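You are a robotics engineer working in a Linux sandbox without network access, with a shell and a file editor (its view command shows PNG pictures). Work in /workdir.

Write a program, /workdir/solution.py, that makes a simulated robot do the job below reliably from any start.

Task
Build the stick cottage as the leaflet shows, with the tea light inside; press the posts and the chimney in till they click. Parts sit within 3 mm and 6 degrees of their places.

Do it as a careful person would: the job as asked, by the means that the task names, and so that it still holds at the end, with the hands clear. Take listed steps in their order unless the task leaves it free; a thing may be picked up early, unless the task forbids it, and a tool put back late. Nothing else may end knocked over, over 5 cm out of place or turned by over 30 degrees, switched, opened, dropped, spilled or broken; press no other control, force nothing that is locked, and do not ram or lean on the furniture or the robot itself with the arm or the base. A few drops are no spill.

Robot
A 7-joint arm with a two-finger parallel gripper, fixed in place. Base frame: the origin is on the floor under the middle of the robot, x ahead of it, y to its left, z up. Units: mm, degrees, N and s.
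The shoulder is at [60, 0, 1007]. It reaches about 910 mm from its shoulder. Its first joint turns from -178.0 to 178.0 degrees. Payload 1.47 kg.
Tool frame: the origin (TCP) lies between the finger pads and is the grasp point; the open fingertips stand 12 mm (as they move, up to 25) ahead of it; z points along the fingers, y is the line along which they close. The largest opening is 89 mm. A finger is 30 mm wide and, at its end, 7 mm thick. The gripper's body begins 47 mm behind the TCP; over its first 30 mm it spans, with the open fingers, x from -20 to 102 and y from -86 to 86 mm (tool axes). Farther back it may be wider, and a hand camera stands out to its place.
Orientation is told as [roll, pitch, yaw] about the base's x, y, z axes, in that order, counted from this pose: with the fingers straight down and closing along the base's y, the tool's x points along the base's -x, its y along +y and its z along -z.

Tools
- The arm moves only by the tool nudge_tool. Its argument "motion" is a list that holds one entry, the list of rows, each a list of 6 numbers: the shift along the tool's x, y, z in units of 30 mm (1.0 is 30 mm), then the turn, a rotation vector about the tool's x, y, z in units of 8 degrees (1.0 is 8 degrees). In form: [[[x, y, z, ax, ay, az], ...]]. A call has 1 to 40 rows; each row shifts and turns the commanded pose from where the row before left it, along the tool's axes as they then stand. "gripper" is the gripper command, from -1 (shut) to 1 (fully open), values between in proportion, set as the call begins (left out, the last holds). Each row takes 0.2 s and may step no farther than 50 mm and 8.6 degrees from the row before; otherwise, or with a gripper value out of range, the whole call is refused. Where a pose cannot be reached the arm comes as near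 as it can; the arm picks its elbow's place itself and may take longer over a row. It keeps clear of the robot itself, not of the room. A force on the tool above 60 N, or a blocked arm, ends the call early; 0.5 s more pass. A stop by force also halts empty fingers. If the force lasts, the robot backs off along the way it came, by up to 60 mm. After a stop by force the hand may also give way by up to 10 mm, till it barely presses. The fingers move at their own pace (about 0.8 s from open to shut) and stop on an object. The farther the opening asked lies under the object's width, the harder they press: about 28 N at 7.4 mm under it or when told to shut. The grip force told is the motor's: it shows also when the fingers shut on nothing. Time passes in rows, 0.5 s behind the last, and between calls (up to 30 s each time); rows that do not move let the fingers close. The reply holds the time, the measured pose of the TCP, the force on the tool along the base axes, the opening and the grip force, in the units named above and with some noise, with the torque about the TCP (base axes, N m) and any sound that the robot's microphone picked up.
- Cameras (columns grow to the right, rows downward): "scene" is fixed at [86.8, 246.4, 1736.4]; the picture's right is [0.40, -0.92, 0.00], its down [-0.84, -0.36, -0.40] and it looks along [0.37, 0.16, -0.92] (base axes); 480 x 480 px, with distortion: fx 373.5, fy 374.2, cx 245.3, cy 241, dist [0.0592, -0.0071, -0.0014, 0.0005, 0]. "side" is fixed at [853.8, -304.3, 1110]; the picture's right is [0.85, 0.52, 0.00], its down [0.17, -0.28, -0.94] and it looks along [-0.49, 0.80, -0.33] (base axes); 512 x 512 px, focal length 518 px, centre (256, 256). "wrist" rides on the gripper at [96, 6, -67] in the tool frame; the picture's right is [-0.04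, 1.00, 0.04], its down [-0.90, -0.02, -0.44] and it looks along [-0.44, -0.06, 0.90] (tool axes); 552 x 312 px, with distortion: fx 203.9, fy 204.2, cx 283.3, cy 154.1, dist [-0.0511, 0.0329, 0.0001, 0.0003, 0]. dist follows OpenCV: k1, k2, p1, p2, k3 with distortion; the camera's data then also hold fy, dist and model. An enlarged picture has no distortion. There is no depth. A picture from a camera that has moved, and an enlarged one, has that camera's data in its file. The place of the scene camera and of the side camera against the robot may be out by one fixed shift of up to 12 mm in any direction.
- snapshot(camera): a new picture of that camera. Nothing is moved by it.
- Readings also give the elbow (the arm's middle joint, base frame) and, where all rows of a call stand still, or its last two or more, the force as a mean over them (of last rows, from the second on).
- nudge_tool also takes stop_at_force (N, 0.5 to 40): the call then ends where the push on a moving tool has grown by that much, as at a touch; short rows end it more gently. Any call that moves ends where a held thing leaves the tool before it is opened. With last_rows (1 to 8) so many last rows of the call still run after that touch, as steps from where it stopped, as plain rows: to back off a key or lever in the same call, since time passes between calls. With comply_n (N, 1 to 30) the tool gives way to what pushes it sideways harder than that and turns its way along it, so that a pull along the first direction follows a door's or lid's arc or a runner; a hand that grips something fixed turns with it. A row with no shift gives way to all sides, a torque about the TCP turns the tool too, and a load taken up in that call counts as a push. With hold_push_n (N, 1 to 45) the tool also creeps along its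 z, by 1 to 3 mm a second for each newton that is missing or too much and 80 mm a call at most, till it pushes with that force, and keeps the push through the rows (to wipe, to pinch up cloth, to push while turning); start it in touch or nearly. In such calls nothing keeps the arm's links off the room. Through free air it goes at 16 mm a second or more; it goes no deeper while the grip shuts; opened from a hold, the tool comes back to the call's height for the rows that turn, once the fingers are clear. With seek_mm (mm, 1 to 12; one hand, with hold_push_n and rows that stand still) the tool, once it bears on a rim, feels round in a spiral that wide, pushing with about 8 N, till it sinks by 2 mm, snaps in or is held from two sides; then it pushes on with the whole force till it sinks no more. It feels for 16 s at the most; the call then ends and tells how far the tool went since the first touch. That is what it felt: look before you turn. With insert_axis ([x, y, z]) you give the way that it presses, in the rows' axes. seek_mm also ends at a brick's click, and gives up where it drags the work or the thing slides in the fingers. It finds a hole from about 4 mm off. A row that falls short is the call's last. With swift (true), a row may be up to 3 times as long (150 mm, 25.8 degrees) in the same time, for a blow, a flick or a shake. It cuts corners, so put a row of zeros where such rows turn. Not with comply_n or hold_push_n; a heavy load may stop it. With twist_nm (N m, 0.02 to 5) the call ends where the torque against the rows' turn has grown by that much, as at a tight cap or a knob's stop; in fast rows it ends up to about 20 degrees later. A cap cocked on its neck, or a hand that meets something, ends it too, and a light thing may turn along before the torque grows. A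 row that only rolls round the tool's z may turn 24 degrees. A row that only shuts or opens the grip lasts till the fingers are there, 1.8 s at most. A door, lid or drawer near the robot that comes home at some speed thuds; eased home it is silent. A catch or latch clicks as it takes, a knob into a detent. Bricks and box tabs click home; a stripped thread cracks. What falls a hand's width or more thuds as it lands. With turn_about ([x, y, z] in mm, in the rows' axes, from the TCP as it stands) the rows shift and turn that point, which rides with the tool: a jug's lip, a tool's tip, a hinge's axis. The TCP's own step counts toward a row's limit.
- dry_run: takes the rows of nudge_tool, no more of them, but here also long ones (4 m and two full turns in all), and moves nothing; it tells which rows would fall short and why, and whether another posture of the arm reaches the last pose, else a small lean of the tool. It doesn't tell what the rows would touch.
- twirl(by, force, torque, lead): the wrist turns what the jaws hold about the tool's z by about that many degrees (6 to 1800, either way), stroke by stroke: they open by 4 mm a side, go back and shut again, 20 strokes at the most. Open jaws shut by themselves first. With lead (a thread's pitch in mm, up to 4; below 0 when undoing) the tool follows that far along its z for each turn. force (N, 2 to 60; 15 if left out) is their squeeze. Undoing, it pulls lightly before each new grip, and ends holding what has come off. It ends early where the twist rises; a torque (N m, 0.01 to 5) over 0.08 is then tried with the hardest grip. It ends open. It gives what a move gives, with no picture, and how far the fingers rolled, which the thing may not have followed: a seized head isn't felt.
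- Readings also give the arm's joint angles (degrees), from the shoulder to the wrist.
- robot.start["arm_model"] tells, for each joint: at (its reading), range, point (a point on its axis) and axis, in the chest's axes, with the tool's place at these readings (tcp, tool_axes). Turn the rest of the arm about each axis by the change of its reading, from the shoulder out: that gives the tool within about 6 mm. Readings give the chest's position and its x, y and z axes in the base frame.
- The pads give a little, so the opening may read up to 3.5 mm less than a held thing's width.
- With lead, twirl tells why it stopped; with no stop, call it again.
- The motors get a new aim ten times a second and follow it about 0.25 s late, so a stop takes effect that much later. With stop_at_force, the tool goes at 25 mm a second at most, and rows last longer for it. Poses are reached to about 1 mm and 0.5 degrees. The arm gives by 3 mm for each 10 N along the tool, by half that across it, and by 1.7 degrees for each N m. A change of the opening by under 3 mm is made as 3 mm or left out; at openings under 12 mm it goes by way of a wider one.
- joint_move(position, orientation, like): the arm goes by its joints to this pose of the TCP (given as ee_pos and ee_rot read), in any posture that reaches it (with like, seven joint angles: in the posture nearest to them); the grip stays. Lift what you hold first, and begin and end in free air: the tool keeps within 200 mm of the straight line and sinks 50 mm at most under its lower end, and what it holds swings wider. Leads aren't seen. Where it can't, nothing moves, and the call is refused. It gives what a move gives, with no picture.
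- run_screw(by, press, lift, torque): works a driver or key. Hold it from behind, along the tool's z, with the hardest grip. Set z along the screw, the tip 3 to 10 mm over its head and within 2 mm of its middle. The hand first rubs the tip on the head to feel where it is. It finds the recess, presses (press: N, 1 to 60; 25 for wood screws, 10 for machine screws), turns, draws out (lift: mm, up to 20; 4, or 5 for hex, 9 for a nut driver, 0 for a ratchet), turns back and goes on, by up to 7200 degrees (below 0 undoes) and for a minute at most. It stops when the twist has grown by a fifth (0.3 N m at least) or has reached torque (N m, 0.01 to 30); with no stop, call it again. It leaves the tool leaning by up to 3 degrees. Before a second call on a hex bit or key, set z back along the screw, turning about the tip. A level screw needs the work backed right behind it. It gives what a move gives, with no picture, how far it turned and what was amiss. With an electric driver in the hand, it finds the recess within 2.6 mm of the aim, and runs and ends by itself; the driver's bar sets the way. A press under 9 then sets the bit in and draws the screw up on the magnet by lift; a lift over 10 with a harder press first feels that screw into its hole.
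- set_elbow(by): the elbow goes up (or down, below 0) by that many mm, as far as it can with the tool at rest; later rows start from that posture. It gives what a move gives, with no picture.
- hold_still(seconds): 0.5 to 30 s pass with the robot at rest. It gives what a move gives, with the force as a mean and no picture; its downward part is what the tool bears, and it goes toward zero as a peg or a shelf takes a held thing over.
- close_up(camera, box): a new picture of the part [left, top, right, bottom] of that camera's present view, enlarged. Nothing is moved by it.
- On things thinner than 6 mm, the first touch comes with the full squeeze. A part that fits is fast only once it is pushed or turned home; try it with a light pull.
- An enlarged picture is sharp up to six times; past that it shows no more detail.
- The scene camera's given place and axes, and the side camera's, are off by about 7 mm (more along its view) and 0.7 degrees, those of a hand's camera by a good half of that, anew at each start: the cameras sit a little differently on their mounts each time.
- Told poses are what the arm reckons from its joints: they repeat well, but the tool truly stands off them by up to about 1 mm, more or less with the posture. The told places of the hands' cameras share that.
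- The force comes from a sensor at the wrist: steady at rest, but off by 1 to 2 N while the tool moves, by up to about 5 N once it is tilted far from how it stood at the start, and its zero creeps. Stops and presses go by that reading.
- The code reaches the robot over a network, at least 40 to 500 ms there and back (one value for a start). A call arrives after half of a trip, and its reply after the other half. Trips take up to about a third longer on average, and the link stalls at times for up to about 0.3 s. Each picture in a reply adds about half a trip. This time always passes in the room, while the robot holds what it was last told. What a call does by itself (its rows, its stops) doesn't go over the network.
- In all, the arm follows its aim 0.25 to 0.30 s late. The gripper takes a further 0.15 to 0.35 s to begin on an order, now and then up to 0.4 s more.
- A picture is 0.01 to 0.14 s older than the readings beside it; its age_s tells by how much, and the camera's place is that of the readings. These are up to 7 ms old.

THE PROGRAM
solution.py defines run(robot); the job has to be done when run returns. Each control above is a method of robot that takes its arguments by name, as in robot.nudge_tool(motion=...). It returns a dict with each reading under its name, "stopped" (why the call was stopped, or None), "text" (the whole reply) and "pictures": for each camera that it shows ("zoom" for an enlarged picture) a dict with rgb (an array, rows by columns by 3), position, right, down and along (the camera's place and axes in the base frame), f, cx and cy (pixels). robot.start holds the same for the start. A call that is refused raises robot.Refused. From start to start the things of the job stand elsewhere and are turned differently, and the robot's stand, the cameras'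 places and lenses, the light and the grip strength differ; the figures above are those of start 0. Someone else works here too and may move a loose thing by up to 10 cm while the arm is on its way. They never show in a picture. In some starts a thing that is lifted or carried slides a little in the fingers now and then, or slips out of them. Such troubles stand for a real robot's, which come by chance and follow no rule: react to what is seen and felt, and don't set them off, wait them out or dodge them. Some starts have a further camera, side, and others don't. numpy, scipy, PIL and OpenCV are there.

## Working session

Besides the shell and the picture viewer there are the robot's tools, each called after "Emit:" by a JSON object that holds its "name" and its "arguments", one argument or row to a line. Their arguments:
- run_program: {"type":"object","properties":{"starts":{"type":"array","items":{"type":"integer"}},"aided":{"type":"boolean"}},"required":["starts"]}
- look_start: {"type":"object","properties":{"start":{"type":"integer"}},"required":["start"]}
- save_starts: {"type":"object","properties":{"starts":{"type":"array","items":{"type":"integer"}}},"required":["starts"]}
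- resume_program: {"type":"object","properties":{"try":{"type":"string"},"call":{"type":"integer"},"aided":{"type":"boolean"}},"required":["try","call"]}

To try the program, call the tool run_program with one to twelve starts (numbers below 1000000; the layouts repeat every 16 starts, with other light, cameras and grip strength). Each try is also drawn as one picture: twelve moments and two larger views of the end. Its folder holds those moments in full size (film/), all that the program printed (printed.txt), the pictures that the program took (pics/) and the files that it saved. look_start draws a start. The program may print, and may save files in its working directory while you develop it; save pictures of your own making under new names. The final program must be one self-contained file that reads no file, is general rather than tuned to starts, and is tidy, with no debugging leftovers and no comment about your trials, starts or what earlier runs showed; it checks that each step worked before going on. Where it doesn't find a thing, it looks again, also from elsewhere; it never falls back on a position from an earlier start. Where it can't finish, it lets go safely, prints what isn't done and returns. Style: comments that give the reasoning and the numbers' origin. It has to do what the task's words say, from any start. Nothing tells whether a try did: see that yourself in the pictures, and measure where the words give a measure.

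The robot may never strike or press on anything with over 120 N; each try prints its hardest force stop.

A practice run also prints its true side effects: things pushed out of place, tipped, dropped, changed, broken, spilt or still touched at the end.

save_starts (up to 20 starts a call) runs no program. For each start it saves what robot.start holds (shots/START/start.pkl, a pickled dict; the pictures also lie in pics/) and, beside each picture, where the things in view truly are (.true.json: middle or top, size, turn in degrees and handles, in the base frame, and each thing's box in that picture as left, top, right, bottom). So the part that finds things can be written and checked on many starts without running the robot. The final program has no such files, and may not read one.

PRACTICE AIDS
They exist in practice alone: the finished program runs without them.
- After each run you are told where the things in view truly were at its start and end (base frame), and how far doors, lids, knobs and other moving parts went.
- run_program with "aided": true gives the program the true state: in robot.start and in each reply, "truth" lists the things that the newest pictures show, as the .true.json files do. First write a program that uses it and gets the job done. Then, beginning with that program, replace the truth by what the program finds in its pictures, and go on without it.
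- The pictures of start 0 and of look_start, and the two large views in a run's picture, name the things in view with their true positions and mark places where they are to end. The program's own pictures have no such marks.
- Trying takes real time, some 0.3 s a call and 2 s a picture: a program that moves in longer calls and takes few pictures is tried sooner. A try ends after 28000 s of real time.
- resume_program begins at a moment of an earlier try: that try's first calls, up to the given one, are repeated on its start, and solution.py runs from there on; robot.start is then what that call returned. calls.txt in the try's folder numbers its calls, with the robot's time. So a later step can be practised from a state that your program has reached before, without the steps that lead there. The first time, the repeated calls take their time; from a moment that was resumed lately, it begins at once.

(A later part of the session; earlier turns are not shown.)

```bash
cd /workdir && cat src/30_vision.py src/90_run.py; cat dev/tex2.py dev/drop.py build.py
```

```text
# ----------------------------------------------------------------------------
# Pictures, and fitting shapes to the edges in them.
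# ----------------------------------------------------------------------------

# Hue (degrees) and saturation spans of the kit's paints, generous for changes of light.
PAINTS = {"green": (85, 160, 0.25, 1.1), "teal": (168, 203, 0.35, 1.1), "pink": (315, 358, 0.35, 1.1),
          "red": (346, 375, 0.55, 1.1), "orange": (11, 35, 0.6, 1.1), "yellow": (36, 60, 0.6, 1.1),
          "wood": (24, 50, 0.22, 0.64), "brown": (10, 35, 0.42, 0.76)}


def ramp(x, zero, one):
    return np.clip((x - zero) / (one - zero), 0, 1)


def likeness(rgb, colour):
    """How much each pixel looks like that paint, from 0 to 1."""
    hue, sat, value = cv2.split(cv2.cvtColor(rgb, cv2.COLOR_RGB2HSV))
    if colour == "white":
        blue = (rgb[..., 2] - rgb[..., 0]) / (value + 1)   # 0.1 on the grey kit board
        return ramp(sat, 0.2, 0.1) * ramp(blue, 0.075, 0.045) * ramp(value, 50, 70)
    low, high, pale, deep = PAINTS[colour]
    away = np.abs(hue - (low + high) / 2)
    return (ramp(np.minimum(away, 360 - away) - (high - low) / 2, 3, -3) * ramp(value, 12, 28)
            * ramp(sat, pale - 0.05, pale + 0.05) * ramp(sat, deep + 0.05, deep - 0.05))


class View:
    """An enlarged picture (free of distortion) with its camera's place."""

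    def __init__(self, picture, correction=np.eye(4), balance=1.0, hand=()):
        rgb = np.minimum(np.asarray(picture["rgb"]) * balance, 255 * np.min(balance))   # burnt-out white stays white
        self.image = cv2.GaussianBlur(np.uint16(rgb * 64), (0, 0), 0.7)   # in 64ths: half the memory of floats
        axes = np.array([picture["right"], picture["down"], picture["along"]], float).T
        self.told = pose(picture["position"], Rotation.from_matrix(axes).as_matrix())
        self.camera = self.told @ correction
        self.f = picture["f"]
        self.centre = np.array([picture["cx"], picture["cy"]]) - 0.5   # told from the first pixel's corner
        self.size = np.array(self.image.shape[1::-1])
        self.hand = list(hand)   # (shape, pose) of what rides on the arm and may hide things

    @property
    def eye(self):
        return self.camera[:3, 3]

    @property
    def matrix(self):
        return np.c_[self.f * EX, self.f * EY, [*self.centre, 1]] @ inv(self.camera)[:3]

    def project(self, points):
        local = (points - self.eye) @ self.camera[:3, :3]
        return self.f * local[..., :2] / np.maximum(local[..., 2:], 1) + self.centre

    def rays(self, pixels):
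        flat = (np.atleast_2d(pixels) - self.centre) / self.f
        return unit(np.c_[flat, np.ones(len(flat))] @ self.camera[:3, :3].T)

    def on_level(self, pixels, z):
        rays = self.rays(pixels)
        return self.eye + rays * (z - self.eye[2]) / np.minimum(rays[:, 2:], -1e-3)

    def holds(self, pixels, margin=0):
        return np.all((pixels >= margin) & (pixels <= self.size - 1 - margin), axis=-1)

    def grain(self, point):
        """The size of a pixel at that point, in mm."""
        return norm(point - self.eye) / self.f

    def silhouette(self, things, colour=None):
        """The pixels that these (shape, pose) cover, or cover in that paint. A shape's later solids hide its earlier ones."""
        covered = np.zeros(self.image.shape[:2], np.uint8)
        for shape, T in things:
            if colour is None or colour in shape.colours:
                image = np.zeros_like(covered)
                for paint, corners in zip(shape.colours, (apply(T, solid) for solid in shape.solids)):
                    if np.min((corners - self.eye) @ self.camera[:3, 2]) > 5:
                        hull = cv2.convexHull(self.project(corners).round().astype(np.int32))
                        cv2.fillConvexPoly(image, hull, int(colour in (None, paint)))
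                covered |= image
        return covered > 0

    def rgb(self, pixels=None):
        """The colours at a 2-D array of pixel positions, or all over."""
        return np.float32(self.image if pixels is None else sample(self.image, pixels)) / 64


def sample(image, pixels):
    """Interpolated values at a 2-D array of pixel positions."""
    pieces = np.array_split(np.float32(pixels), len(pixels) // 30000 + 1)   # remap takes 32767 rows at most
    return np.concatenate([cv2.remap(image, p, None, cv2.INTER_LINEAR, borderMode=cv2.BORDER_REPLICATE) for p in pieces])


def first_hits(things, eye, points):
    """Along the sight lines to the points: distance, colour and index of the first thing met."""
    rays = unit(points - eye)
    nearest, colour, which = np.full(len(rays), np.inf), np.full(len(rays), "", "U8"), np.full(len(rays), -1)
    for i, (shape, T) in enumerate(things):
        near = np.flatnonzero(norm(np.cross(rays, apply(T, shape.middle) - eye), axis=1) <= shape.radius)
        if len(near):
            t, c = shape.cast(apply(inv(T), eye), rays[near] @ T[:3, :3])
            won = t < nearest[near]
            nearest[near[won]], colour[near[won]], which[near[won]] = t[won], c[won], i
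    return nearest, colour, which


@dataclass
class Outline:
    """Points on a shape's edges that show in a view."""
    points: np.ndarray    # in the shape's frame
    normals: np.ndarray   # in the picture, pointing off the material
    colours: np.ndarray
    rims: np.ndarray


def outline(view, shape, T, others=(), spacing=5):
    """Where the shape should show against another colour, and its holes' rims."""
    a, b, n1, n2, colours, rims = shape.edges
    eye = apply(inv(T), view.eye)
    facing1, facing2 = (np.sum(n * unit(eye - a), axis=1) for n in (n1, n2))
    shown = np.flatnonzero(np.where(rims, facing1 > 0.25, facing1 * facing2 < 0))
    lengths = np.minimum(norm(view.project(apply(T, a[shown])) - view.project(apply(T, b[shown])), axis=1), 2000)
    ends = np.cumsum(lengths)
    marks = np.arange(spacing / 2, ends[-1], spacing)
    k = np.searchsorted(ends, marks)
    e = shown[k]
    local = b[e] + (a[e] - b[e]) * ((ends[k] - marks) / lengths[k])[:, None]
    inside = view.holds(view.project(apply(T, local)), 3)
    local, e = local[inside], e[inside]
    out = unit(np.cross(b[e] - a[e], local - eye))
    out *= np.sign(np.sum(out * np.where(rims[e, None], n2[e], n1[e] + n2[e]), axis=1))[:, None]
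    points, out = apply(T, local), out @ T[:3, :3].T
    distance = norm(points - view.eye, axis=1)
    aside = out * (1.5 * distance / view.f)[:, None]   # a pixel and a half
    things = [(shape, T), *others, *view.hand]
    _, within, owner = first_hits(things, view.eye, points - aside / 2)
    reach, beyond, _ = first_hits(things, view.eye, points + aside)
    clear = first_hits(things, view.eye, points + aside / 30)[0] > distance - 0.5
    keep = clear & (owner == 0) & (within == colours[e]) & (rims[e] | (beyond != colours[e])) & (reach > distance - 6)
    normals = unit((out @ view.camera[:3, :3])[:, :2])
    return Outline(local[keep], normals[keep], colours[e][keep], rims[e][keep])


def find_edges(view, line, T, reach):
    """For each outline point the likeliest edge within reach (pixels) across it, and how good it is."""
    start = view.project(apply(T, line.points))
    steps = np.arange(-np.ceil(reach) - 2, np.ceil(reach) + 2.1, 0.5)
    probes = start[:, None] + steps[:, None] * line.normals[:, None]
    rgb = view.rgb(probes)
    change = np.gradient(rgb, 0.5, axis=1)
    slope = np.where(line.rims[:, None], np.maximum(-change[..., 1], 0) * 1.5, norm(change, axis=2))
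    like = np.zeros(slope.shape)
    for colour in set(line.colours):
        rows = line.colours == colour
        like[rows] = likeness(rgb[rows], colour)
    mid, before, after = slope[:, 4:-4], slope[:, 3:-5], slope[:, 5:-3]
    contrast = mid / (rgb[:, 4:-4].max(2) + 30)
    # The paint has to show just inside the edge and, except at a rim, to end there.
    paint = np.maximum(like[:, :-8], like[:, 2:-6]) * (1 - np.where(line.rims, 0, 0.75)[:, None] * like[:, 8:])
    quality = ((mid >= before) & (mid > after)) * ramp(contrast, 0.015, 0.07) * (0.1 + 0.9 * paint)
    best = (quality * (1 + contrast) * (1 - 0.5 * (steps[4:-4] / np.ceil(reach)) ** 2)).argmax(1)
    rows = np.arange(len(best))
    m, lo, hi = mid[rows, best], before[rows, best], after[rows, best]
    along = steps[4:-4][best] + np.clip(0.25 * (hi - lo) / np.maximum(2 * m - lo - hi, 1e-6), -0.25, 0.25)
    return start + along[:, None] * line.normals, quality[rows, best]


def belied(view, shape, T, others):
    """Whether the view should show the shape at that pose and doesn't."""
    line = outline(view, shape, T, others)
    if len(line.points) < 20:
        return False
    quality = find_edges(view, line, T, max(2.5, 1 / view.grain(apply(T, shape.middle))))[1]
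    note('   shown', float(np.mean(quality > 0.3)))  #DBG
    return np.mean(quality > 0.3) < 0.3


def fit(shape, T, views, others=(), slack=(5, 5, 5, 5, 5, 5), reaches=(4, 2, 1, 0.6), axes=np.eye(3)):
    """Move the shape until its outline lies on the edges in all views.

    slack is how far, along and about the given axes, the pose may be expected to lie from the first
    guess, and reaches are the search distances in mm, round by round. Gives
    the pose and the share of the outline that has a fitting edge within 0.4 mm or a pixel."""
    prior = T
    springs = np.kron(np.eye(2), axes) / slack
    stiffness = springs @ springs.T
    share = 0.0
    for reach in reaches:
        seen = []
        for view in views:
            grain = view.grain(apply(T, shape.middle))
            line = outline(view, shape, T, others, spacing=max(3, shape.radius / grain / 35))
            if len(line.points) > 5:
                seen.append((view, line, grain, *find_edges(view, line, T, max(2.5, reach / grain))))
        if not seen:
            return T, 0.0
        for softness in (0.6, 0.4, 0.25, 0.25):
            normal, push = stiffness.copy(), -stiffness @ offset(prior, T)
            good = total = 0
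            for view, line, grain, found, quality in seen:
                points = apply(T, line.points)
                pixels = view.project(points)
                miss = np.sum((found - pixels) * line.normals, axis=1) * grain
                depth = (points - view.eye) @ view.camera[:3, 2]
                pull = np.c_[line.normals * view.f, -np.sum(line.normals * (pixels - view.centre), axis=1)]
                pull = pull * (grain / depth)[:, None] @ view.camera[:3, :3].T
                J = np.c_[pull, np.radians(np.cross(points - T[:3, 3], pull))]
                # Neighbouring points err alike, so each counts as if it were good to 0.7 mm only.
                weight = quality / (1 + (miss / max(softness * reach, 0.5 * grain)) ** 2) ** 2 / 0.7 ** 2
                normal += J.T @ (J * weight[:, None])
                push += J.T @ (weight * miss)
                good += np.sum(np.minimum(2 * quality, 1) * (np.abs(miss) < max(0.4, grain)))
                total += len(miss)
            T, share = nudged(T, np.linalg.solve(normal, push)), good / (total + 15)
    return T, share


def slide_on_pads(view, shape, tool, in_hand, others):
    """The shift and turn in the plane of the pads (tool frame) that best explains where a held part shows.

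    The camera lies in that plane, so only the short edges that cross it tell anything, and they leave a slide
    along the line of sight open. All slides are tried, and of those that fit about as well the least is taken."""
    line = outline(view, shape, tool @ in_hand, others, spacing=1.5)
    points = apply(in_hand, line.points)
    way = unit(view.project(apply(tool, points + EX)) - view.project(apply(tool, points)))
    telling = np.flatnonzero(np.abs(np.sum(way * line.normals, axis=1)) > 0.6)
    telling = telling[~line.rims[telling]][::len(telling) // 120 + 1]
    steps = np.arange(-9, 9.1, 0.5)
    shifts = np.array([(x, 0, z) for x in steps for z in steps])
    on_pads, best, highest = shift(0, 0, 16), np.eye(4), -np.inf
    for by in (0, *np.outer((1, -1), (0.7, 1.4, 2.1, 3, 4, 5, 6, 8, 10, 13)).ravel()):
        turned, evidence = on_pads @ turn(0, by, 0) @ inv(on_pads), np.zeros(len(shifts))
        for colour in set(line.colours[telling]):
            rows = telling[line.colours[telling] == colour]
            pixels = cv2.perspectiveTransform(apply(turned, points[rows]) + shifts[:, None], view.matrix @ tool)
            deep, within, inner, outer, beyond = (view.rgb(pixels + k * line.normals[rows]) for k in (-13, -4, -2, 2, 4))
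            contrast = norm(inner - outer, axis=2) / (norm(inner + outer, axis=2) / 2 + 30)
            # A face that gleams looks grey; then the paint has to show farther in.
            gleam = ramp(within.min(2) / (within.max(2) + 1), 0.6, 0.75) * likeness(deep, colour)
            paint = np.maximum(likeness(within, colour), 0.85 * gleam) * (1 - 0.75 * likeness(beyond, colour))
            evidence += np.sum(contrast / (contrast + 0.08) * (0.25 + 0.75 * paint), axis=1) / (len(telling) + 5)
        merit = evidence - 0.02 * norm(shifts, axis=1) - 0.05 * abs(by) ** 0.7
        if merit.max() > highest:
            best, highest = pose(shifts[merit.argmax()]) @ turned, merit.max()
    note('   evidence', float(highest))  #DBG
    return best


def see_hold(view, part, tool, in_hand, others):
    """How a held part lies in the tool frame: first how it has tipped toward either pad, then how it has slid."""
    hinge, top = unit(np.cross(EY, in_hand[:3, 2])), pose(apply(in_hand, part.shape.high * UP))
    fits = []
    for by in range(-part.kind.wobble, part.kind.wobble + 1, 3):
        guess = tool @ top @ turn(*hinge * by) @ inv(top) @ in_hand
        T, share = fit(part.shape, guess, [view], others, (0.05, 0.5, 0.05, 1.5, 0.05, 1.5), (2, 1, 0.6), tool[:3, :3])
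        fits.append((share - 0.012 * abs(by), inv(tool) @ T))
    in_hand = max(fits, key=lambda found: found[0])[1]
    return slide_on_pads(view, part.shape, tool, in_hand, others) @ in_hand


# ----------------------------------------------------------------------------
# The job.
# ----------------------------------------------------------------------------


@dataclass
class Step:
    number: int   # on the leaflet
    part: str
    place: tuple  # of the part's origin on its host
    yaw: float = 0.0
    host: str = "baseboard"

    def __str__(self):
        return f"step {self.number} ({self.part})"


# The leaflet's first step, the baseboard, lies ready.
STEPS = [*(Step(2, "post", (*at, 0)) for at in SOCKETS),
         Step(3, "tea light", (*RECESS, -8)),
         Step(4, "plain wall", (0, 88, 0)),
         *(Step(5, "window panel", (x, 28, 0), yaw=90) for x in (60, -60)),
         Step(6, "door panel", (0, -32, 0)),
         Step(7, "roof", (*RECESS, 83.5)),
         Step(8, "chimney", (0, 0, 70.5), host="roof"),
         *(Step(9, "fence", (*at, -12)) for at in SLOTS)]


def run(robot):
    robot = Counted(robot)  #DBG
    arm, builder, to_do = Arm(robot), None, list(STEPS)
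    try:
        builder = Builder(arm, calibrate(arm, find_baseboard(arm)))
        keep('scene', base=builder.scene.base.pose, scale=builder.scene.scale, start={k: v for k, v in robot.start.items() if k != 'pictures'}, lens=dict(arm.lens))  #DBG
        builder.survey()
        while to_do:
            builder.carry_out(to_do[0])
            del to_do[0]
        builder.pilot.view_from(builder.scene.base.middle, builder.pilot.outward(builder.scene.base.middle) + 150, 50, 400)
        arm.enlarge()  #DBG
        print("The cottage is built.")
    except (Mishap, Hopeless, robot.Refused) as trouble:
        note(traceback.format_exc())  #DBG
        if builder is not None:
            with suppress(Mishap, robot.Refused):
                builder.recover()
        print(f"Stopped: {trouble}. Not done: {', '.join(map(str, to_do))}.")
    except Exception: note(traceback.format_exc())  #DBG
import sys; sys.path.insert(0,'/workdir/dev')
from lib import *
cc=lambda a,b: (a*b).sum()/np.sqrt((a*a*(b!=0)).sum()*(b*b*(a!=0)).sum()+1e-9)
F=lambda a,b: ' '.join('%+.2f'%cc(a,q) for q in (b,b[:,::-1],b[::-1],b[::-1,::-1]))
for d in sorted(glob.glob('/workdir/runs/01[68]_*'))+[rundir(17,202),rundir(17,209),rundir(15,107)]:
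    R=records(d); P=[r for r in R if r['what']=='pic']; k=[r for r in R if r['what']=='scene'][0]['at']; sc=scene_of(d); V=[view_of(p) for p in P[k:k+48]]
    for idx in (1,2,3):
        pl=[r for r in R if r['what']=='plan' and r['index']==idx]; part=sc.parts[idx]
        if len(pl)<2 or pl[1]['at']-pl[0]['at']<12: continue
        A=mottling(part,pl[0]['poses'][idx],V); B=mottling(part,pl[1]['poses'][idx],[view_of(p) for p in P[pl[1]['at']-16:pl[1]['at']]])
        print(d[-12:].replace('_start',':'),idx,'norms %.1f %.1f'%(norm(A[0]),norm(A[1])),'faces',F(A[0],A[1]),'| fallen',F(A.sum(0),B.sum(0)),flush=True)

_WHICH = {'plain wall': 1, 'window panel': 1, 'door panel': 1, 'roof': 1, 'chimney': 1, 'tea light': 1, 'fence': 1, 'post': 2}
_DRAG = {'post': 1, 'fence': 1, 'window panel': 1, 'chimney': 1}
_try, _carry = Pilot.try_to_go, Builder.carry_out
def _try_to_go(self, goal, opening=None, onward=()):
    arm = self.arm
    if arm.held is not None and _WHICH[arm.held.name] > 0:
        arm.raise_elbow()
        for up, way in self.routes(goal, arm.opening):
            way = up + way
            if arm.can_follow(way + list(onward)):
                _WHICH[arm.held.name] -= 1
                k = int(np.random.default_rng(int(abs(goal[0, 3]) * 100)).integers(1, max(2, len(way) - 2)))
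                arm.follow(way[:k], rest=0)
                with suppress(Mishap): arm.follow(way[k:k + 4] or way[-1:], opening=arm.opening + 10)
                with suppress(Mishap): arm.set_opening(0)
                raise Mishap('DROPPED')
    return _try(self, goal, opening, onward)
def _carry_out(self, step):
    try: _carry(self, step)
    except Hopeless as e:
        note('Hopeless', e)
        if step.part == 'post': raise
        self.recover()
        self.dev_part.seated = True
Pilot.try_to_go, Builder.carry_out = _try_to_go, _carry_out
_bring = Builder.bring
def _bring2(self, part, host, seat):
    if _DRAG.get(part.name) and abs(part.pose[2, 2]) < 0.7:
        _DRAG[part.name] = 0
        return self.drag(part, Planner(self.arm, self.scene, part, self.shunned))
    return _bring(self, part, host, seat)
Builder.bring = _bring2
import glob,sys,re
final='final' in sys.argv
extra=[a for a in sys.argv[1:] if a.endswith('.py') and a[0]!='+']
out=''
for f in sorted(glob.glob('/workdir/src/*.py')):
    if final and 'debug' in f: continue
    if extra and f.split('/')[-1].startswith('9'): continue
    t=open(f).read()
    if final: t=''.join(l for l in t.splitlines(True) if not l.rstrip().endswith('#DBG'))
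    out+=t
for e in extra+[a[1:] for a in sys.argv[1:] if a[0]=='+']: out+=open(e).read()
compile(out,'solution.py','exec')
open('/workdir/solution.py','w').write(out.rstrip()+'\n')
print(len(out.splitlines()),'lines')
```

```bash
cd /workdir && cat src/40_arm.py src/50_scene.py
```

```text
# ----------------------------------------------------------------------------
# The arm: its kinematics, and the robot's controls in terms of poses.
# ----------------------------------------------------------------------------

HAND_DOWN = np.diag([-1.0, 1, -1])   # the tool's axes at zero roll, pitch and yaw
FULL_OPENING = 89.0
ROW_UNITS = np.array([30, 30, 30, 8, 8, 8.0])
MOST_ROWS = 40
ARM_LENGTH = 642.0   # from the shoulder to the wrist's pivot, with the elbow 4 degrees from where the arm gives up


class Mishap(Exception):
    """Something went otherwise than planned; the step in hand has to be thought over."""


class NoWay(Mishap):
    """The arm can't get where it should without touching something."""


class Hopeless(Exception):
    """Trying again won't help."""


def hand_facing(azimuth):
    """The tool's axes with the fingers straight down and the camera's side toward that azimuth."""
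    return turn(0, 0, azimuth + 180)[:3, :3] @ HAND_DOWN


def line_to(start, goal, step=35.0, angle_step=7.0):
    """Poses along the straight way, one for each row."""
    whole = offset(start, goal)
    n = int(max(norm(whole[:3]) / step, norm(whole[3:]) / angle_step)) + 1
    return [nudged(start, whole * (i + 1) / n) for i in range(n)]


class Arm:
    def __init__(self, robot):
        self.robot = robot
        start, model = robot.start, robot.start["arm_model"]
        self.chest = pose(start["chest position"], np.array(start["chest axes"]).T)
        self.zero, self.pivots, self.hinges = (np.array(model[k], float) for k in ("at", "point", "axis"))
        self.zero_tool = pose(model["tcp"], np.array(model["tool_axes"]).T)
        self.shoulder = apply(self.chest, self.pivots[0])
        self.limits = np.array(model["range"], float) + (8, -8)   # room for corrections
        self.limits[3, 0] = 35   # the elbow is straight at 23 degrees, and the arm gives up some 11 before
        self.clicked = False   # set by any click that the microphone picks up
        self.held, self.in_hand = None, None   # the part in the fingers and its pose in the tool frame
        self.read(start)
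        self.aim = self.tool   # the commanded pose, from which rows are counted
        self.free_force = self.force   # the last reading with the hand touching nothing
        self.lens = start["pictures"]["wrist"]
        self.mount = inv(self.tool) @ View(self.lens).told
        self.correction = np.eye(4)   # from the wrist camera's told place to its true one
        self.balance = np.ones(3)     # gains that take out its colour cast

    def read(self, reply):
        self.tool = pose(reply["ee_pos"], Rotation.from_euler("xyz", reply["ee_rot"], True).as_matrix() @ HAND_DOWN)
        self.joints = np.array(reply["joint angles"], float)
        self.force = np.array(reply.get("mean force", reply["wrist_force"]), float)
        self.opening = float(reply["width"])
        self.stopped = reply["stopped"]
        self.listen(reply)
        note_reply(self, reply)  #DBG

    def listen(self, reply):
        self.clicked |= any(sound in str(reply.get("heard")) for sound in ("snap", "click"))

    def chain(self, joints):
        """The tool's pose, and each joint's place and axis, at these joint angles."""
        T, places, axes = self.chest, [], []
        for pivot, hinge, by in zip(self.pivots, self.hinges, np.radians(joints - self.zero)):
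            places.append(T[:3, :3] @ pivot + T[:3, 3])
            axes.append(T[:3, :3] @ hinge)
            R = cv2.Rodrigues(hinge * by)[0]
            T = T @ pose(pivot - R @ pivot, R)
        return T @ self.zero_tool, np.array(places), np.array(axes)

    def wrist(self, T):
        """From the shoulder to the point on the tool's axis that lies 76 mm beside the wrist's pivot."""
        return T[..., :3, 3] - 247 * T[..., :3, 2] - self.shoulder

    def stretch(self, T):
        """The least distance from the shoulder to the wrist's pivot."""
        wrist, axis = self.wrist(T), T[..., :3, 2]
        return np.hypot(np.sum(wrist * axis, axis=-1), norm(np.cross(wrist, axis), axis=-1) - 76)

    def reaches(self, T):
        return (norm(self.wrist(T), axis=-1) > 260) & (self.stretch(T) < ARM_LENGTH + 4)

    def eased(self, T, in_hand):
        """The pose, leant toward the shoulder by as little as brings it within reach. The foot of the part
        in the hand, or else the fingertips, stay in place."""
        centre = apply(T, (0, 0, 25) if in_hand is None else in_hand[:3, 3])
        for _ in range(8):
            if (excess := self.stretch(T) - ARM_LENGTH) < 0.1:
                break
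            lever = self.shoulder + self.wrist(T) - centre
            lean = unit(np.cross(lever, self.shoulder - centre)) * min(np.degrees(excess / norm(lever)), 3)
            T = pose(centre) @ turn(*lean) @ pose(-centre) @ T
        return T

    def posture(self, T):
        """Joint angles with the elbow up that give this pose, or None."""
        for forearm_roll in (0, 80, -80) if self.reaches(T) else ():
            q = np.array([heading(self.wrist(T)), 20, 0, 90, forearm_roll, 60, 0.0])
            q[6] = heading((inv(self.chain(q)[0]) @ T)[:3, 0])
            for _ in range(35):
                now, places, axes = self.chain(q)
                miss = offset(now, T)
                if norm(miss[:3]) < 0.3 and norm(miss[3:]) < 0.1:
                    q[[4, 6]] = (q[[4, 6]] + 180) % 360 - 180
                    if np.all((q >= self.limits[:, 0]) & (q <= self.limits[:, 1])) and abs(q[4]) < 135:
                        return q
                    break
                # A degree of turn counts as 4 mm. The upper arm's roll stays at zero: that is elbow up.
                J = np.c_[np.radians(np.cross(axes, now[:3, 3] - places)), 4 * axes].T * (np.arange(7) != 2)
                step = J.T @ np.linalg.solve(J @ J.T + 0.02 * np.eye(6), miss * (1, 1, 1, 4, 4, 4))
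                q += step * min(1, 25 / np.abs(step).max())
                q[3] = max(q[3], 30)
        return None

    def rows(self, poses):
        rows, last = [], self.aim
        for T in poses:
            step = inv(last) @ T
            rows.append((np.r_[step[:3, 3], rotvec(step)] / ROW_UNITS).tolist())
            last = T
        return rows

    def dry_run(self, poses):
        sparse = [self.eased(T, self.in_hand) for T in poses[::-1][::len(poses) // MOST_ROWS + 1][::-1]]
        text = self.robot.dry_run(motion=[self.rows(sparse)])["text"]
        note('   dry:', text[:200]) if 'short' in text else None  #DBG
        return text

    def can_follow(self, poses):
        return "would fall short: row" not in self.dry_run(poses)

    def can_assume(self, T):
        """Whether some posture gives this pose without the arm meeting the robot's body."""
        verdict = self.dry_run([T])
        return "would fall short: row" not in verdict or "another posture" in verdict

    def follow(self, poses, rest=1, opening=None, touch=None, loaded=False, **extra):
        """Run through the poses. Gives True if a touch of that many newtons, as asked for, ended the move."""
        if opening is not None:
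            extra["gripper"] = float(np.clip(2 * opening / FULL_OPENING - 1, -1, 1))
        if touch is not None:
            extra["stop_at_force"] = float(touch)
        poses = [self.eased(T, self.in_hand) for T in poses + poses[-1:] * rest]
        for first in range(0, len(poses), MOST_ROWS):
            batch = poses[first:first + MOST_ROWS]
            self.read(self.robot.nudge_tool(motion=[self.rows(batch)], **extra))
            # Counting the next rows from the measured pose makes up for this move's small miss.
            # Under load the arm stands off its aim by design, and that must not be made up for.
            self.aim = batch[-1] if loaded and not self.stopped else self.tool
            if touch is not None and "as much as was asked" in (self.stopped or ""):
                return True
            distance, turned = gap(batch[-1], self.tool)
            if self.stopped or not loaded and (distance > 7 or turned > 3):
                raise Mishap(self.stopped or "the arm fell short of its aim")
        return False

    def move(self, goal, step=35.0, **how):
        return self.follow(line_to(self.aim, goal, step), **how)

    def poise(self, goal):
        """Come to rest at a pose near by in free air, to some tenths of a millimetre."""
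        goal = self.eased(goal, self.in_hand)
        for _ in range(3):
            self.move(goal, step=8, rest=2)
            distance, turned = gap(goal, self.tool)
            if distance < 0.6 and turned < 0.4:
                break
        self.free_force = self.force

    def set_opening(self, opening):
        # The fingers begin up to 0.75 s late and take 0.8 s for the whole way; a call lasts 0.5 s past its rows.
        self.follow([self.aim], rest=2 + int(abs(opening - self.opening) / 20), opening=opening)

    def push(self, limit, lowest):
        """From a light touch, push straight down in small steps until a click, that force or that height
        of the TCP; then ease off. Gives True if the force was reached."""
        start, zero, drift = self.tool, self.free_force, np.zeros(3)
        outward = unit((start[:3, 3] - self.shoulder) * (1, 1, 0))
        for _ in range(25):
            force = self.force - zero
            if force[2] > limit or self.clicked or self.tool[2, 3] < lowest:
                break
            # The arm gives by 1 mm for 1.8 N, and as it bends the hand tips and wanders outward by a quarter
            # of that, which drags the kit along. So lean against that, and follow what sideways force is left.
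            aside = np.clip(force, -8, 8) * (1, 1, 0)
            drift += 0.03 * aside
            down = np.clip((limit + 1 - force[2]) / 1.8, 1, 3.5 if force[2] > 2 else 2)
            step = drift + 0.15 * aside - down * (UP + 0.2 * outward * (force[2] > 2))
            self.follow([nudged(self.aim, np.r_[step, offset(self.tool, start)[3:]])], rest=2, loaded=True)
        reached = self.force[2] - zero[2] > limit
        self.move(self.tool, step=8)
        return reached

    def raise_elbow(self):
        """The elbow drifts sideways from move to move, and all plans take it to be up."""
        if abs(self.joints[2]) > 20:
            self.read(self.robot.set_elbow(by=400))
            self.aim = self.tool

    def swing(self, goal, posture):
        """Go by the joints, in free air."""
        angles = Rotation.from_matrix(goal[:3, :3] @ HAND_DOWN).as_euler("xyz", True)
        try:
            self.read(self.robot.joint_move(position=goal[:3, 3].tolist(), orientation=angles.tolist(),
                                            like=posture.tolist()))
        except self.robot.Refused as refusal:
            raise NoWay(str(refusal)) from refusal
        self.aim = self.tool
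        if self.stopped:
            raise Mishap(self.stopped)

    def enlarge(self, low=(0, 0), high=(1, 1)):
        """A new wrist picture of the part between these shares of the whole view's width and height."""
        size = np.tile(self.lens["rgb"].shape[1::-1], 2)
        reply = self.robot.close_up(camera="wrist", box=[int(round(v)) for v in np.r_[low, high] * size])
        self.listen(reply)
        note_picture(self, reply)  #DBG
        fingers = [(finger_shape(round(self.opening)), self.tool)]
        return View(reply["pictures"]["zoom"], self.correction, self.balance, fingers)

    def look(self, points, margin=8.0):
        """A wrist picture enlarged on these points, with a margin in mm."""
        size = np.array(self.lens["rgb"].shape[1::-1], float)
        local = apply(inv(self.tool @ self.mount @ self.correction), points)
        flat = np.clip(local[:, :2] / np.maximum(local[:, 2:], 20), -1.5, 1.5)
        r2 = np.sum(flat ** 2, axis=1, keepdims=True)
        k1, k2 = self.lens.get("dist", (0, 0))[:2]
        pixels = self.lens["f"] * flat * (1 + k1 * r2 + k2 * r2 ** 2) + (self.lens["cx"], self.lens["cy"])
        pad = margin * self.lens["f"] / max(local[:, 2].mean(), 50)
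        low, high = np.clip((pixels.min(0) - pad) / size, 0, 1), np.clip((pixels.max(0) + pad) / size, 0, 1)
        half = max(*(high - low), 1 / 6) / 2   # sharp up to six times
        middle = np.clip((low + high) / 2, half, 1 - half)
        return self.enlarge(middle - half, middle + half)

    def tiles(self):
        """Most of the view as four enlarged pictures: in the plain one thin parts lose their colour."""
        return [self.enlarge((x, y), (x + 0.43, y + 0.43)) for x in (0.08, 0.49) for y in (0, 0.4)]


# ----------------------------------------------------------------------------
# What stands where, and how the hand gets about without touching it.
# ----------------------------------------------------------------------------


@dataclass(eq=False)
class Part:
    name: str
    shape: Shape
    kind: Kind = None
    pose: np.ndarray = None   # None while it isn't known where the part is
    seated: bool = False
    fallen: bool = False      # it has slipped out and hasn't been in the hand since
    last_seen: np.ndarray = None

    def lose(self):
        self.last_seen, self.pose = self.pose, None

    @property
    def middle(self):
        return apply(self.pose, self.shape.middle)

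    @property
    def corners(self):
        return apply(self.pose, self.shape.hull)


class Scene:
    def __init__(self, base_pose, scale):
        self.scale = scale
        self.base = Part("baseboard", baseboard_shape(scale), pose=base_pose, seated=True)
        self.kit = base_pose @ shift(0, -20 * scale, -16 * scale)   # stops hold the baseboard there
        self.holders = Part("holders", holders_shape(scale), pose=self.kit)
        self.levels = base_pose[2, 3] - scale * np.array([25, 16, 0])   # table, kit board, baseboard
        # In the order in which they are best looked for: large and plainly coloured ones first.
        stock = [(1, "roof", roof_shape(scale), ROOF)]
        stock += [(count, name, panel_shape(colour, scale), panel_kind(colour)) for count, name, colour in
                  ((1, "plain wall", "pink"), (2, "window panel", "teal"), (1, "door panel", "yellow"))]
        stock += [(1, "chimney", chimney_shape(scale), CHIMNEY), (2, "fence", fence_shape(scale), FENCE),
                  (1, "tea light", light_shape(scale), LIGHT), (4, "post", post_shape(scale), POST)]
        self.parts = [Part(*rest) for count, *rest in stock for _ in range(count)]
        # The leaflet leans back behind the kit board; this sheet lies before it wherever it stands there.
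        x, z = (a.ravel() for a in np.meshgrid(np.arange(-320, 321, 10), np.arange(0, 291, 10)))
        leaflet = np.c_[x, 185 + 0.45 * z, z]
        # A wall stands at the table's left end, 650 from the kit's middle.
        y, z = (a.ravel() for a in np.meshgrid(np.arange(-400, 401, 25), np.arange(0, 601, 25)))
        self.bounds = apply(self.kit, np.vstack([leaflet, np.c_[0 * y - 630, y, z]]))

    def floor(self, points, spread=0.0):
        """The height of the table, kit board or baseboard under each point."""
        height = np.full(len(points), self.levels[0])
        for T, half, level in ((self.kit, (440, 160), self.levels[1]), (self.base.pose, (95, 110), self.levels[2])):
            height[np.all(np.abs(apply(inv(T), points)[:, :2]) < self.scale * np.array(half) + spread, axis=1)] = level
        return height

    def grounded(self, part, T):
        """The pose of a lying part, lifted out of the floor: heights are seen to a millimetre only, and
        the fingertips have little more than that to take a thin one by."""
        corners = apply(T, part.shape.hull)
        sunk = np.max(self.floor(corners, spread=-3.0) - corners[:, 2])
        return raised(T, np.clip(sunk, 0, 2)) if abs(T[2, 2]) < 0.7 else T

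    def in_work_area(self, points, margin=0.0):
        """Whether the points lie over the table about the kit, between its front edge and the leaflet."""
        x, y = apply(inv(self.kit), points)[:, :2].T
        return (np.abs(x) < 590 + margin) & (y > -205 - margin) & (y < np.where(np.abs(x) < 330, 168, 270) + margin)

    def holder_poses(self, part):
        return [self.kit @ pose(T[:3, 3] * self.scale, T[:3, :3]) for T in part.kind.holders]

    def fits_at(self, part, T, margin=4.0):
        """Whether the part would keep clear of all other parts at that pose."""
        neighbours = [apply(P, shape.skin) for shape, P in self.things(self.base, self.holders, part)]
        return all(part.shape.depth(apply(inv(T), points)).min() > margin for points in neighbours)

    def free_holders(self, part):
        return [T for T in self.holder_poses(part) if self.fits_at(part, T)]

    def in_holder(self, part, T):
        return any(norm((T - H)[:3, 3]) < 6 and min(gap(T @ spin, H)[1] for spin in part.kind.spins) < 8
                   for H in self.holder_poses(part))

    def things(self, *without):
        """(shape, pose) of all that is known, as it may hide things in a picture."""
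        return [(p.shape, p.pose) for p in (self.base, self.holders, *self.parts)
                if p.pose is not None and p not in without]

    def obstacles(self, *without):
        return np.vstack([self.bounds] + [apply(T, shape.skin) for shape, T in self.things(self.base, *without)])

    def ceiling(self, *without):
        """The height that no loose part exceeds, wherever someone may have put it since it was seen."""
        loose = [p for p in self.parts if not p.seated and p not in without]
        return self.levels[1] + max((np.ptp(p.shape.corners[:, 2]) for p in loose), default=0)

    def floor_room(self, tool, opening):
        """How far the hand stays over the floor, even if it leans by a degree more than it should."""
        local = hand_boxes(round(opening))[2]
        points = apply(tool, local)
        return np.min(points[:, 2] - self.floor(points, spread=2.0) + np.radians(np.minimum(local[:, 2], 0)))


def room(points, tool, opening, enough=15.0):
    """The distance between the hand and the nearest of the points, up to enough."""
    middles, halves, edges = hand_boxes(round(opening))
    points = points[points[:, 2] > (edges @ tool[2, :3]).min() + tool[2, 3] - enough]
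    local = between((points - tool[:3, 3]) @ tool[:3, :3], (middles - halves).min(0) - enough, (middles + halves).max(0) + enough)
    if not len(local):
        return enough
    outside = np.maximum(np.abs(local[:, None] - middles) - halves, 0)
    return min(enough, np.sqrt(np.einsum("ijk,ijk->ij", outside, outside).min()))


class Pilot:
    """Takes the hand, and what it holds, from place to place."""

    def __init__(self, arm, scene):
        self.arm, self.scene = arm, scene

    def crossing(self, start, goal, q_start, q_goal):
        """A straight way on which the hand turns as the joints would turn it, so that the wrist
        goes round on the side where it has room. It starts and ends gently."""
        shares = np.linspace(0, 1, 13)
        turns = [self.arm.chain(q_start + (q_goal - q_start) * share)[0] for share in shares]
        miss = offset(turns[0], start)[3:], offset(turns[-1], goal)[3:]
        marks = [pose(start[:3, 3] + (goal - start)[:3, 3] * share,
                      (turn(*(miss[0] * (1 - share) + miss[1] * share)) @ T)[:3, :3]) for share, T in zip(shares, turns)]
        rows = np.cumsum([0] + [max(d / 40, a / 7.5, 1e-3) for d, a in map(gap, marks, marks[1:])])
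        n = int(rows[-1]) + 2
        paces = np.r_[0.5, np.ones(n - 2), 0.5]
        at = np.interp(np.cumsum(paces) / paces.sum() * rows[-1], rows, np.arange(13))
        return [nudged(marks[i], offset(marks[i], marks[i + 1]) * (a - i)) for a in at for i in [min(int(a), 11)]]

    def routes(self, goal, opening):
        """Ways, as the legs up and onward, that pass 12 mm clear of everything, from the lowest on. The fingers
        take the opening on the way across. Carrying low keeps a fall short, should the part slip out."""
        arm, scene, start, held = self.arm, self.scene, self.arm.aim, self.arm.held
        points = scene.obstacles(held)
        tree = cKDTree(points) if held else None
        distance, turned = gap(start, raised(goal, start[2, 3] - goal[2, 3]))
        ceiling = scene.ceiling(held) + 4 if distance > 25 or turned > 15 else -np.inf
        openings = np.linspace(opening, arm.opening, 1 + round(abs(opening - arm.opening) / 20))

        def clear(T, margin):
            T = arm.eased(T, arm.in_hand)
            for width in openings:
                lowest = apply(T, hand_boxes(round(width))[2])[:, 2].min()
                if lowest < ceiling or scene.floor_room(T, width) < margin or room(points, T, width) < margin:
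                    return False
            if not held:
                return True
            skin = apply(T @ arm.in_hand, held.shape.skin[::3])
            return (np.min(skin[:, 2] - np.maximum(scene.floor(skin, spread=margin) + 0.6 * margin, ceiling)) > 0
                    and tree.query(skin, distance_upper_bound=margin)[0].min() > 0.8 * margin)

        def column(a, b, width):
            """The upright way, or None. The arm cuts corners, so where it is tight it goes slowly and stops at both ends."""
            free = min(room(points, T, width) for T in line_to(a, b, 5))
            return line_to(a, b, 30) if free > 12 else [a, a, *line_to(a, b, 10), b] if free > 1.5 else None

        level = max(start[2, 3], goal[2, 3])
        highest = max(level, scene.levels[0] + 380)
        while level <= highest:
            a, b = raised(start, level - start[2, 3]), raised(goal, level - goal[2, 3])
            level += 15
            if not (clear(a, 10) and clear(b, 10)) or (q := arm.posture(arm.eased(b, arm.in_hand))) is None:
                continue
            across = self.crossing(a, b, arm.joints, q)
            if all(clear(T, 12) for p, q in zip([a] + across, across[:-1]) for T in line_to(p, q, 12, 4)):
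                up, down = column(raised(start, min(7, a[2, 3] - start[2, 3])), a, arm.opening), column(b, goal, opening)
                if up is None or down is None:
                    return
                wait = 4 + len(openings) - len(across) if len(openings) > 1 else 0   # rows, for the fingers
                yield up, across + [b] * wait + down
                level += 60

    def try_to_go(self, goal, opening=None, onward=()):
        """Take a clear way that the arm can follow, and go on from through the onward poses, if there is one."""
        arm = self.arm
        arm.raise_elbow()
        for up, way in self.routes(goal, arm.opening if opening is None else opening):
            if arm.can_follow(up + way + list(onward)):
                if opening is not None and abs(opening - arm.opening) > 4 and up[-1][2, 3] > arm.aim[2, 3] + 1:
                    arm.follow(up, rest=0)
                    up = []
                arm.follow(up + way, opening=opening)
                return True
        note('   no route')  #DBG
        return False

    def go(self, goal, opening=None, onward=()):
        """Move to a pose in free air; the fingers take the opening on the way."""
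        if not self.try_to_go(goal, opening, onward):
            self.go_round(goal)
            if not self.try_to_go(goal, opening, onward):
                raise NoWay("there is no clear way for the arm")

    def go_round(self, goal):
        """Take up the goal's posture by the joints, high over the kit and at an easy reach."""
        arm = self.arm

        def aloft(T):
            for reach in (450, 550, 380, 620):
                spot = arm.shoulder + reach * unit(arm.wrist(T) * (1, 1, 0)) + 247 * T[:3, 2]
                high = pose((*spot[:2], self.scene.levels[0] + 340), T[:3, :3])
                if (q := arm.posture(high)) is not None:
                    return high, q
            raise NoWay("there is no clear way for the arm")

        if arm.aim[2, 3] < self.scene.levels[0] + 320 and not self.try_to_go(aloft(arm.aim)[0]):
            raise NoWay("there is no clear way up for the arm")
        arm.swing(*aloft(goal))

    def viewpoints(self, target, azimuth, elevation, distance, centred, facing):
        """Clear poses that put the camera about there with the target in view, beside the fingers; best first."""
        arm, points = self.arm, self.scene.obstacles()
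        # Slopes of the sight line in the tool's axes: the picture's middle lies at 0.49 toward the fingers.
        low, high = ((-0.55, -0.12), (-0.35, 0.12)) if centred else ((-0.62, -0.36), (-0.2, 0.36))
        for aside, higher, farther in ((0, 0, 1), (20, 5, 1), (-20, 5, 1), (0, 10, 1.25), (45, 8, 1.1), (-45, 8, 1.1),
                                       (0, 20, 1.5), (90, 10, 1.3), (-90, 10, 1.3), (180, 0, 1.4)):
            sight = -(turn(0, 0, azimuth + aside) @ turn(0, -elevation - higher, 0))[:3, 0]
            options = []
            for side in np.arange(0, 360, 45) + azimuth + aside if facing is None else [facing]:
                R = hand_facing(side)
                local = sight @ R
                wanted = R @ unit([*np.clip(local[:2] / local[2], low, high), 1])
                lean = angle(wanted, sight)
                R = turn(*(unit(np.cross(wanted, sight)) * lean))[:3, :3] @ R
                T = pose(target - sight * distance * farther - R @ arm.mount[:3, 3], R)
                if self.scene.floor_room(T, FULL_OPENING) > 20 and room(points, T, FULL_OPENING, 20) >= 20:
                    if (q := arm.posture(T)) is not None and q[3] > 46:
                        options.append((np.abs(q - arm.joints).max() + 3 * lean, T))
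            yield from (T for _, T in sorted(options, key=lambda option: option[0])[:2])

    def view_from(self, target, azimuth, elevation, distance, centred=False, facing=None):
        """Bring the camera to look at the target from about that side. Gives False if the arm can't."""
        for T in self.viewpoints(target, azimuth, elevation, distance, centred, facing):
            with suppress(Mishap):
                if abs(self.arm.joints[2]) > 80:   # the shoulder has turned over, which raising the elbow can't undo
                    self.go_round(T)
                if self.try_to_go(T, FULL_OPENING):
                    return True
        return False

    def look_round(self, centre, distance):
        """Wide views of a place from four sides, beginning on the side where the camera is."""
        views = []
        for aside in np.array([65, 150, -150, -65]) * (1 if self.arm.joints[6] < 0 else -1):
            if self.view_from(centre, self.outward(centre) + aside, 54, distance, centred=True):
                views += self.arm.tiles()
        return views

    def outward(self, point):
        """The azimuth from the robot to that point."""
        return heading(point - self.arm.shoulder)
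```

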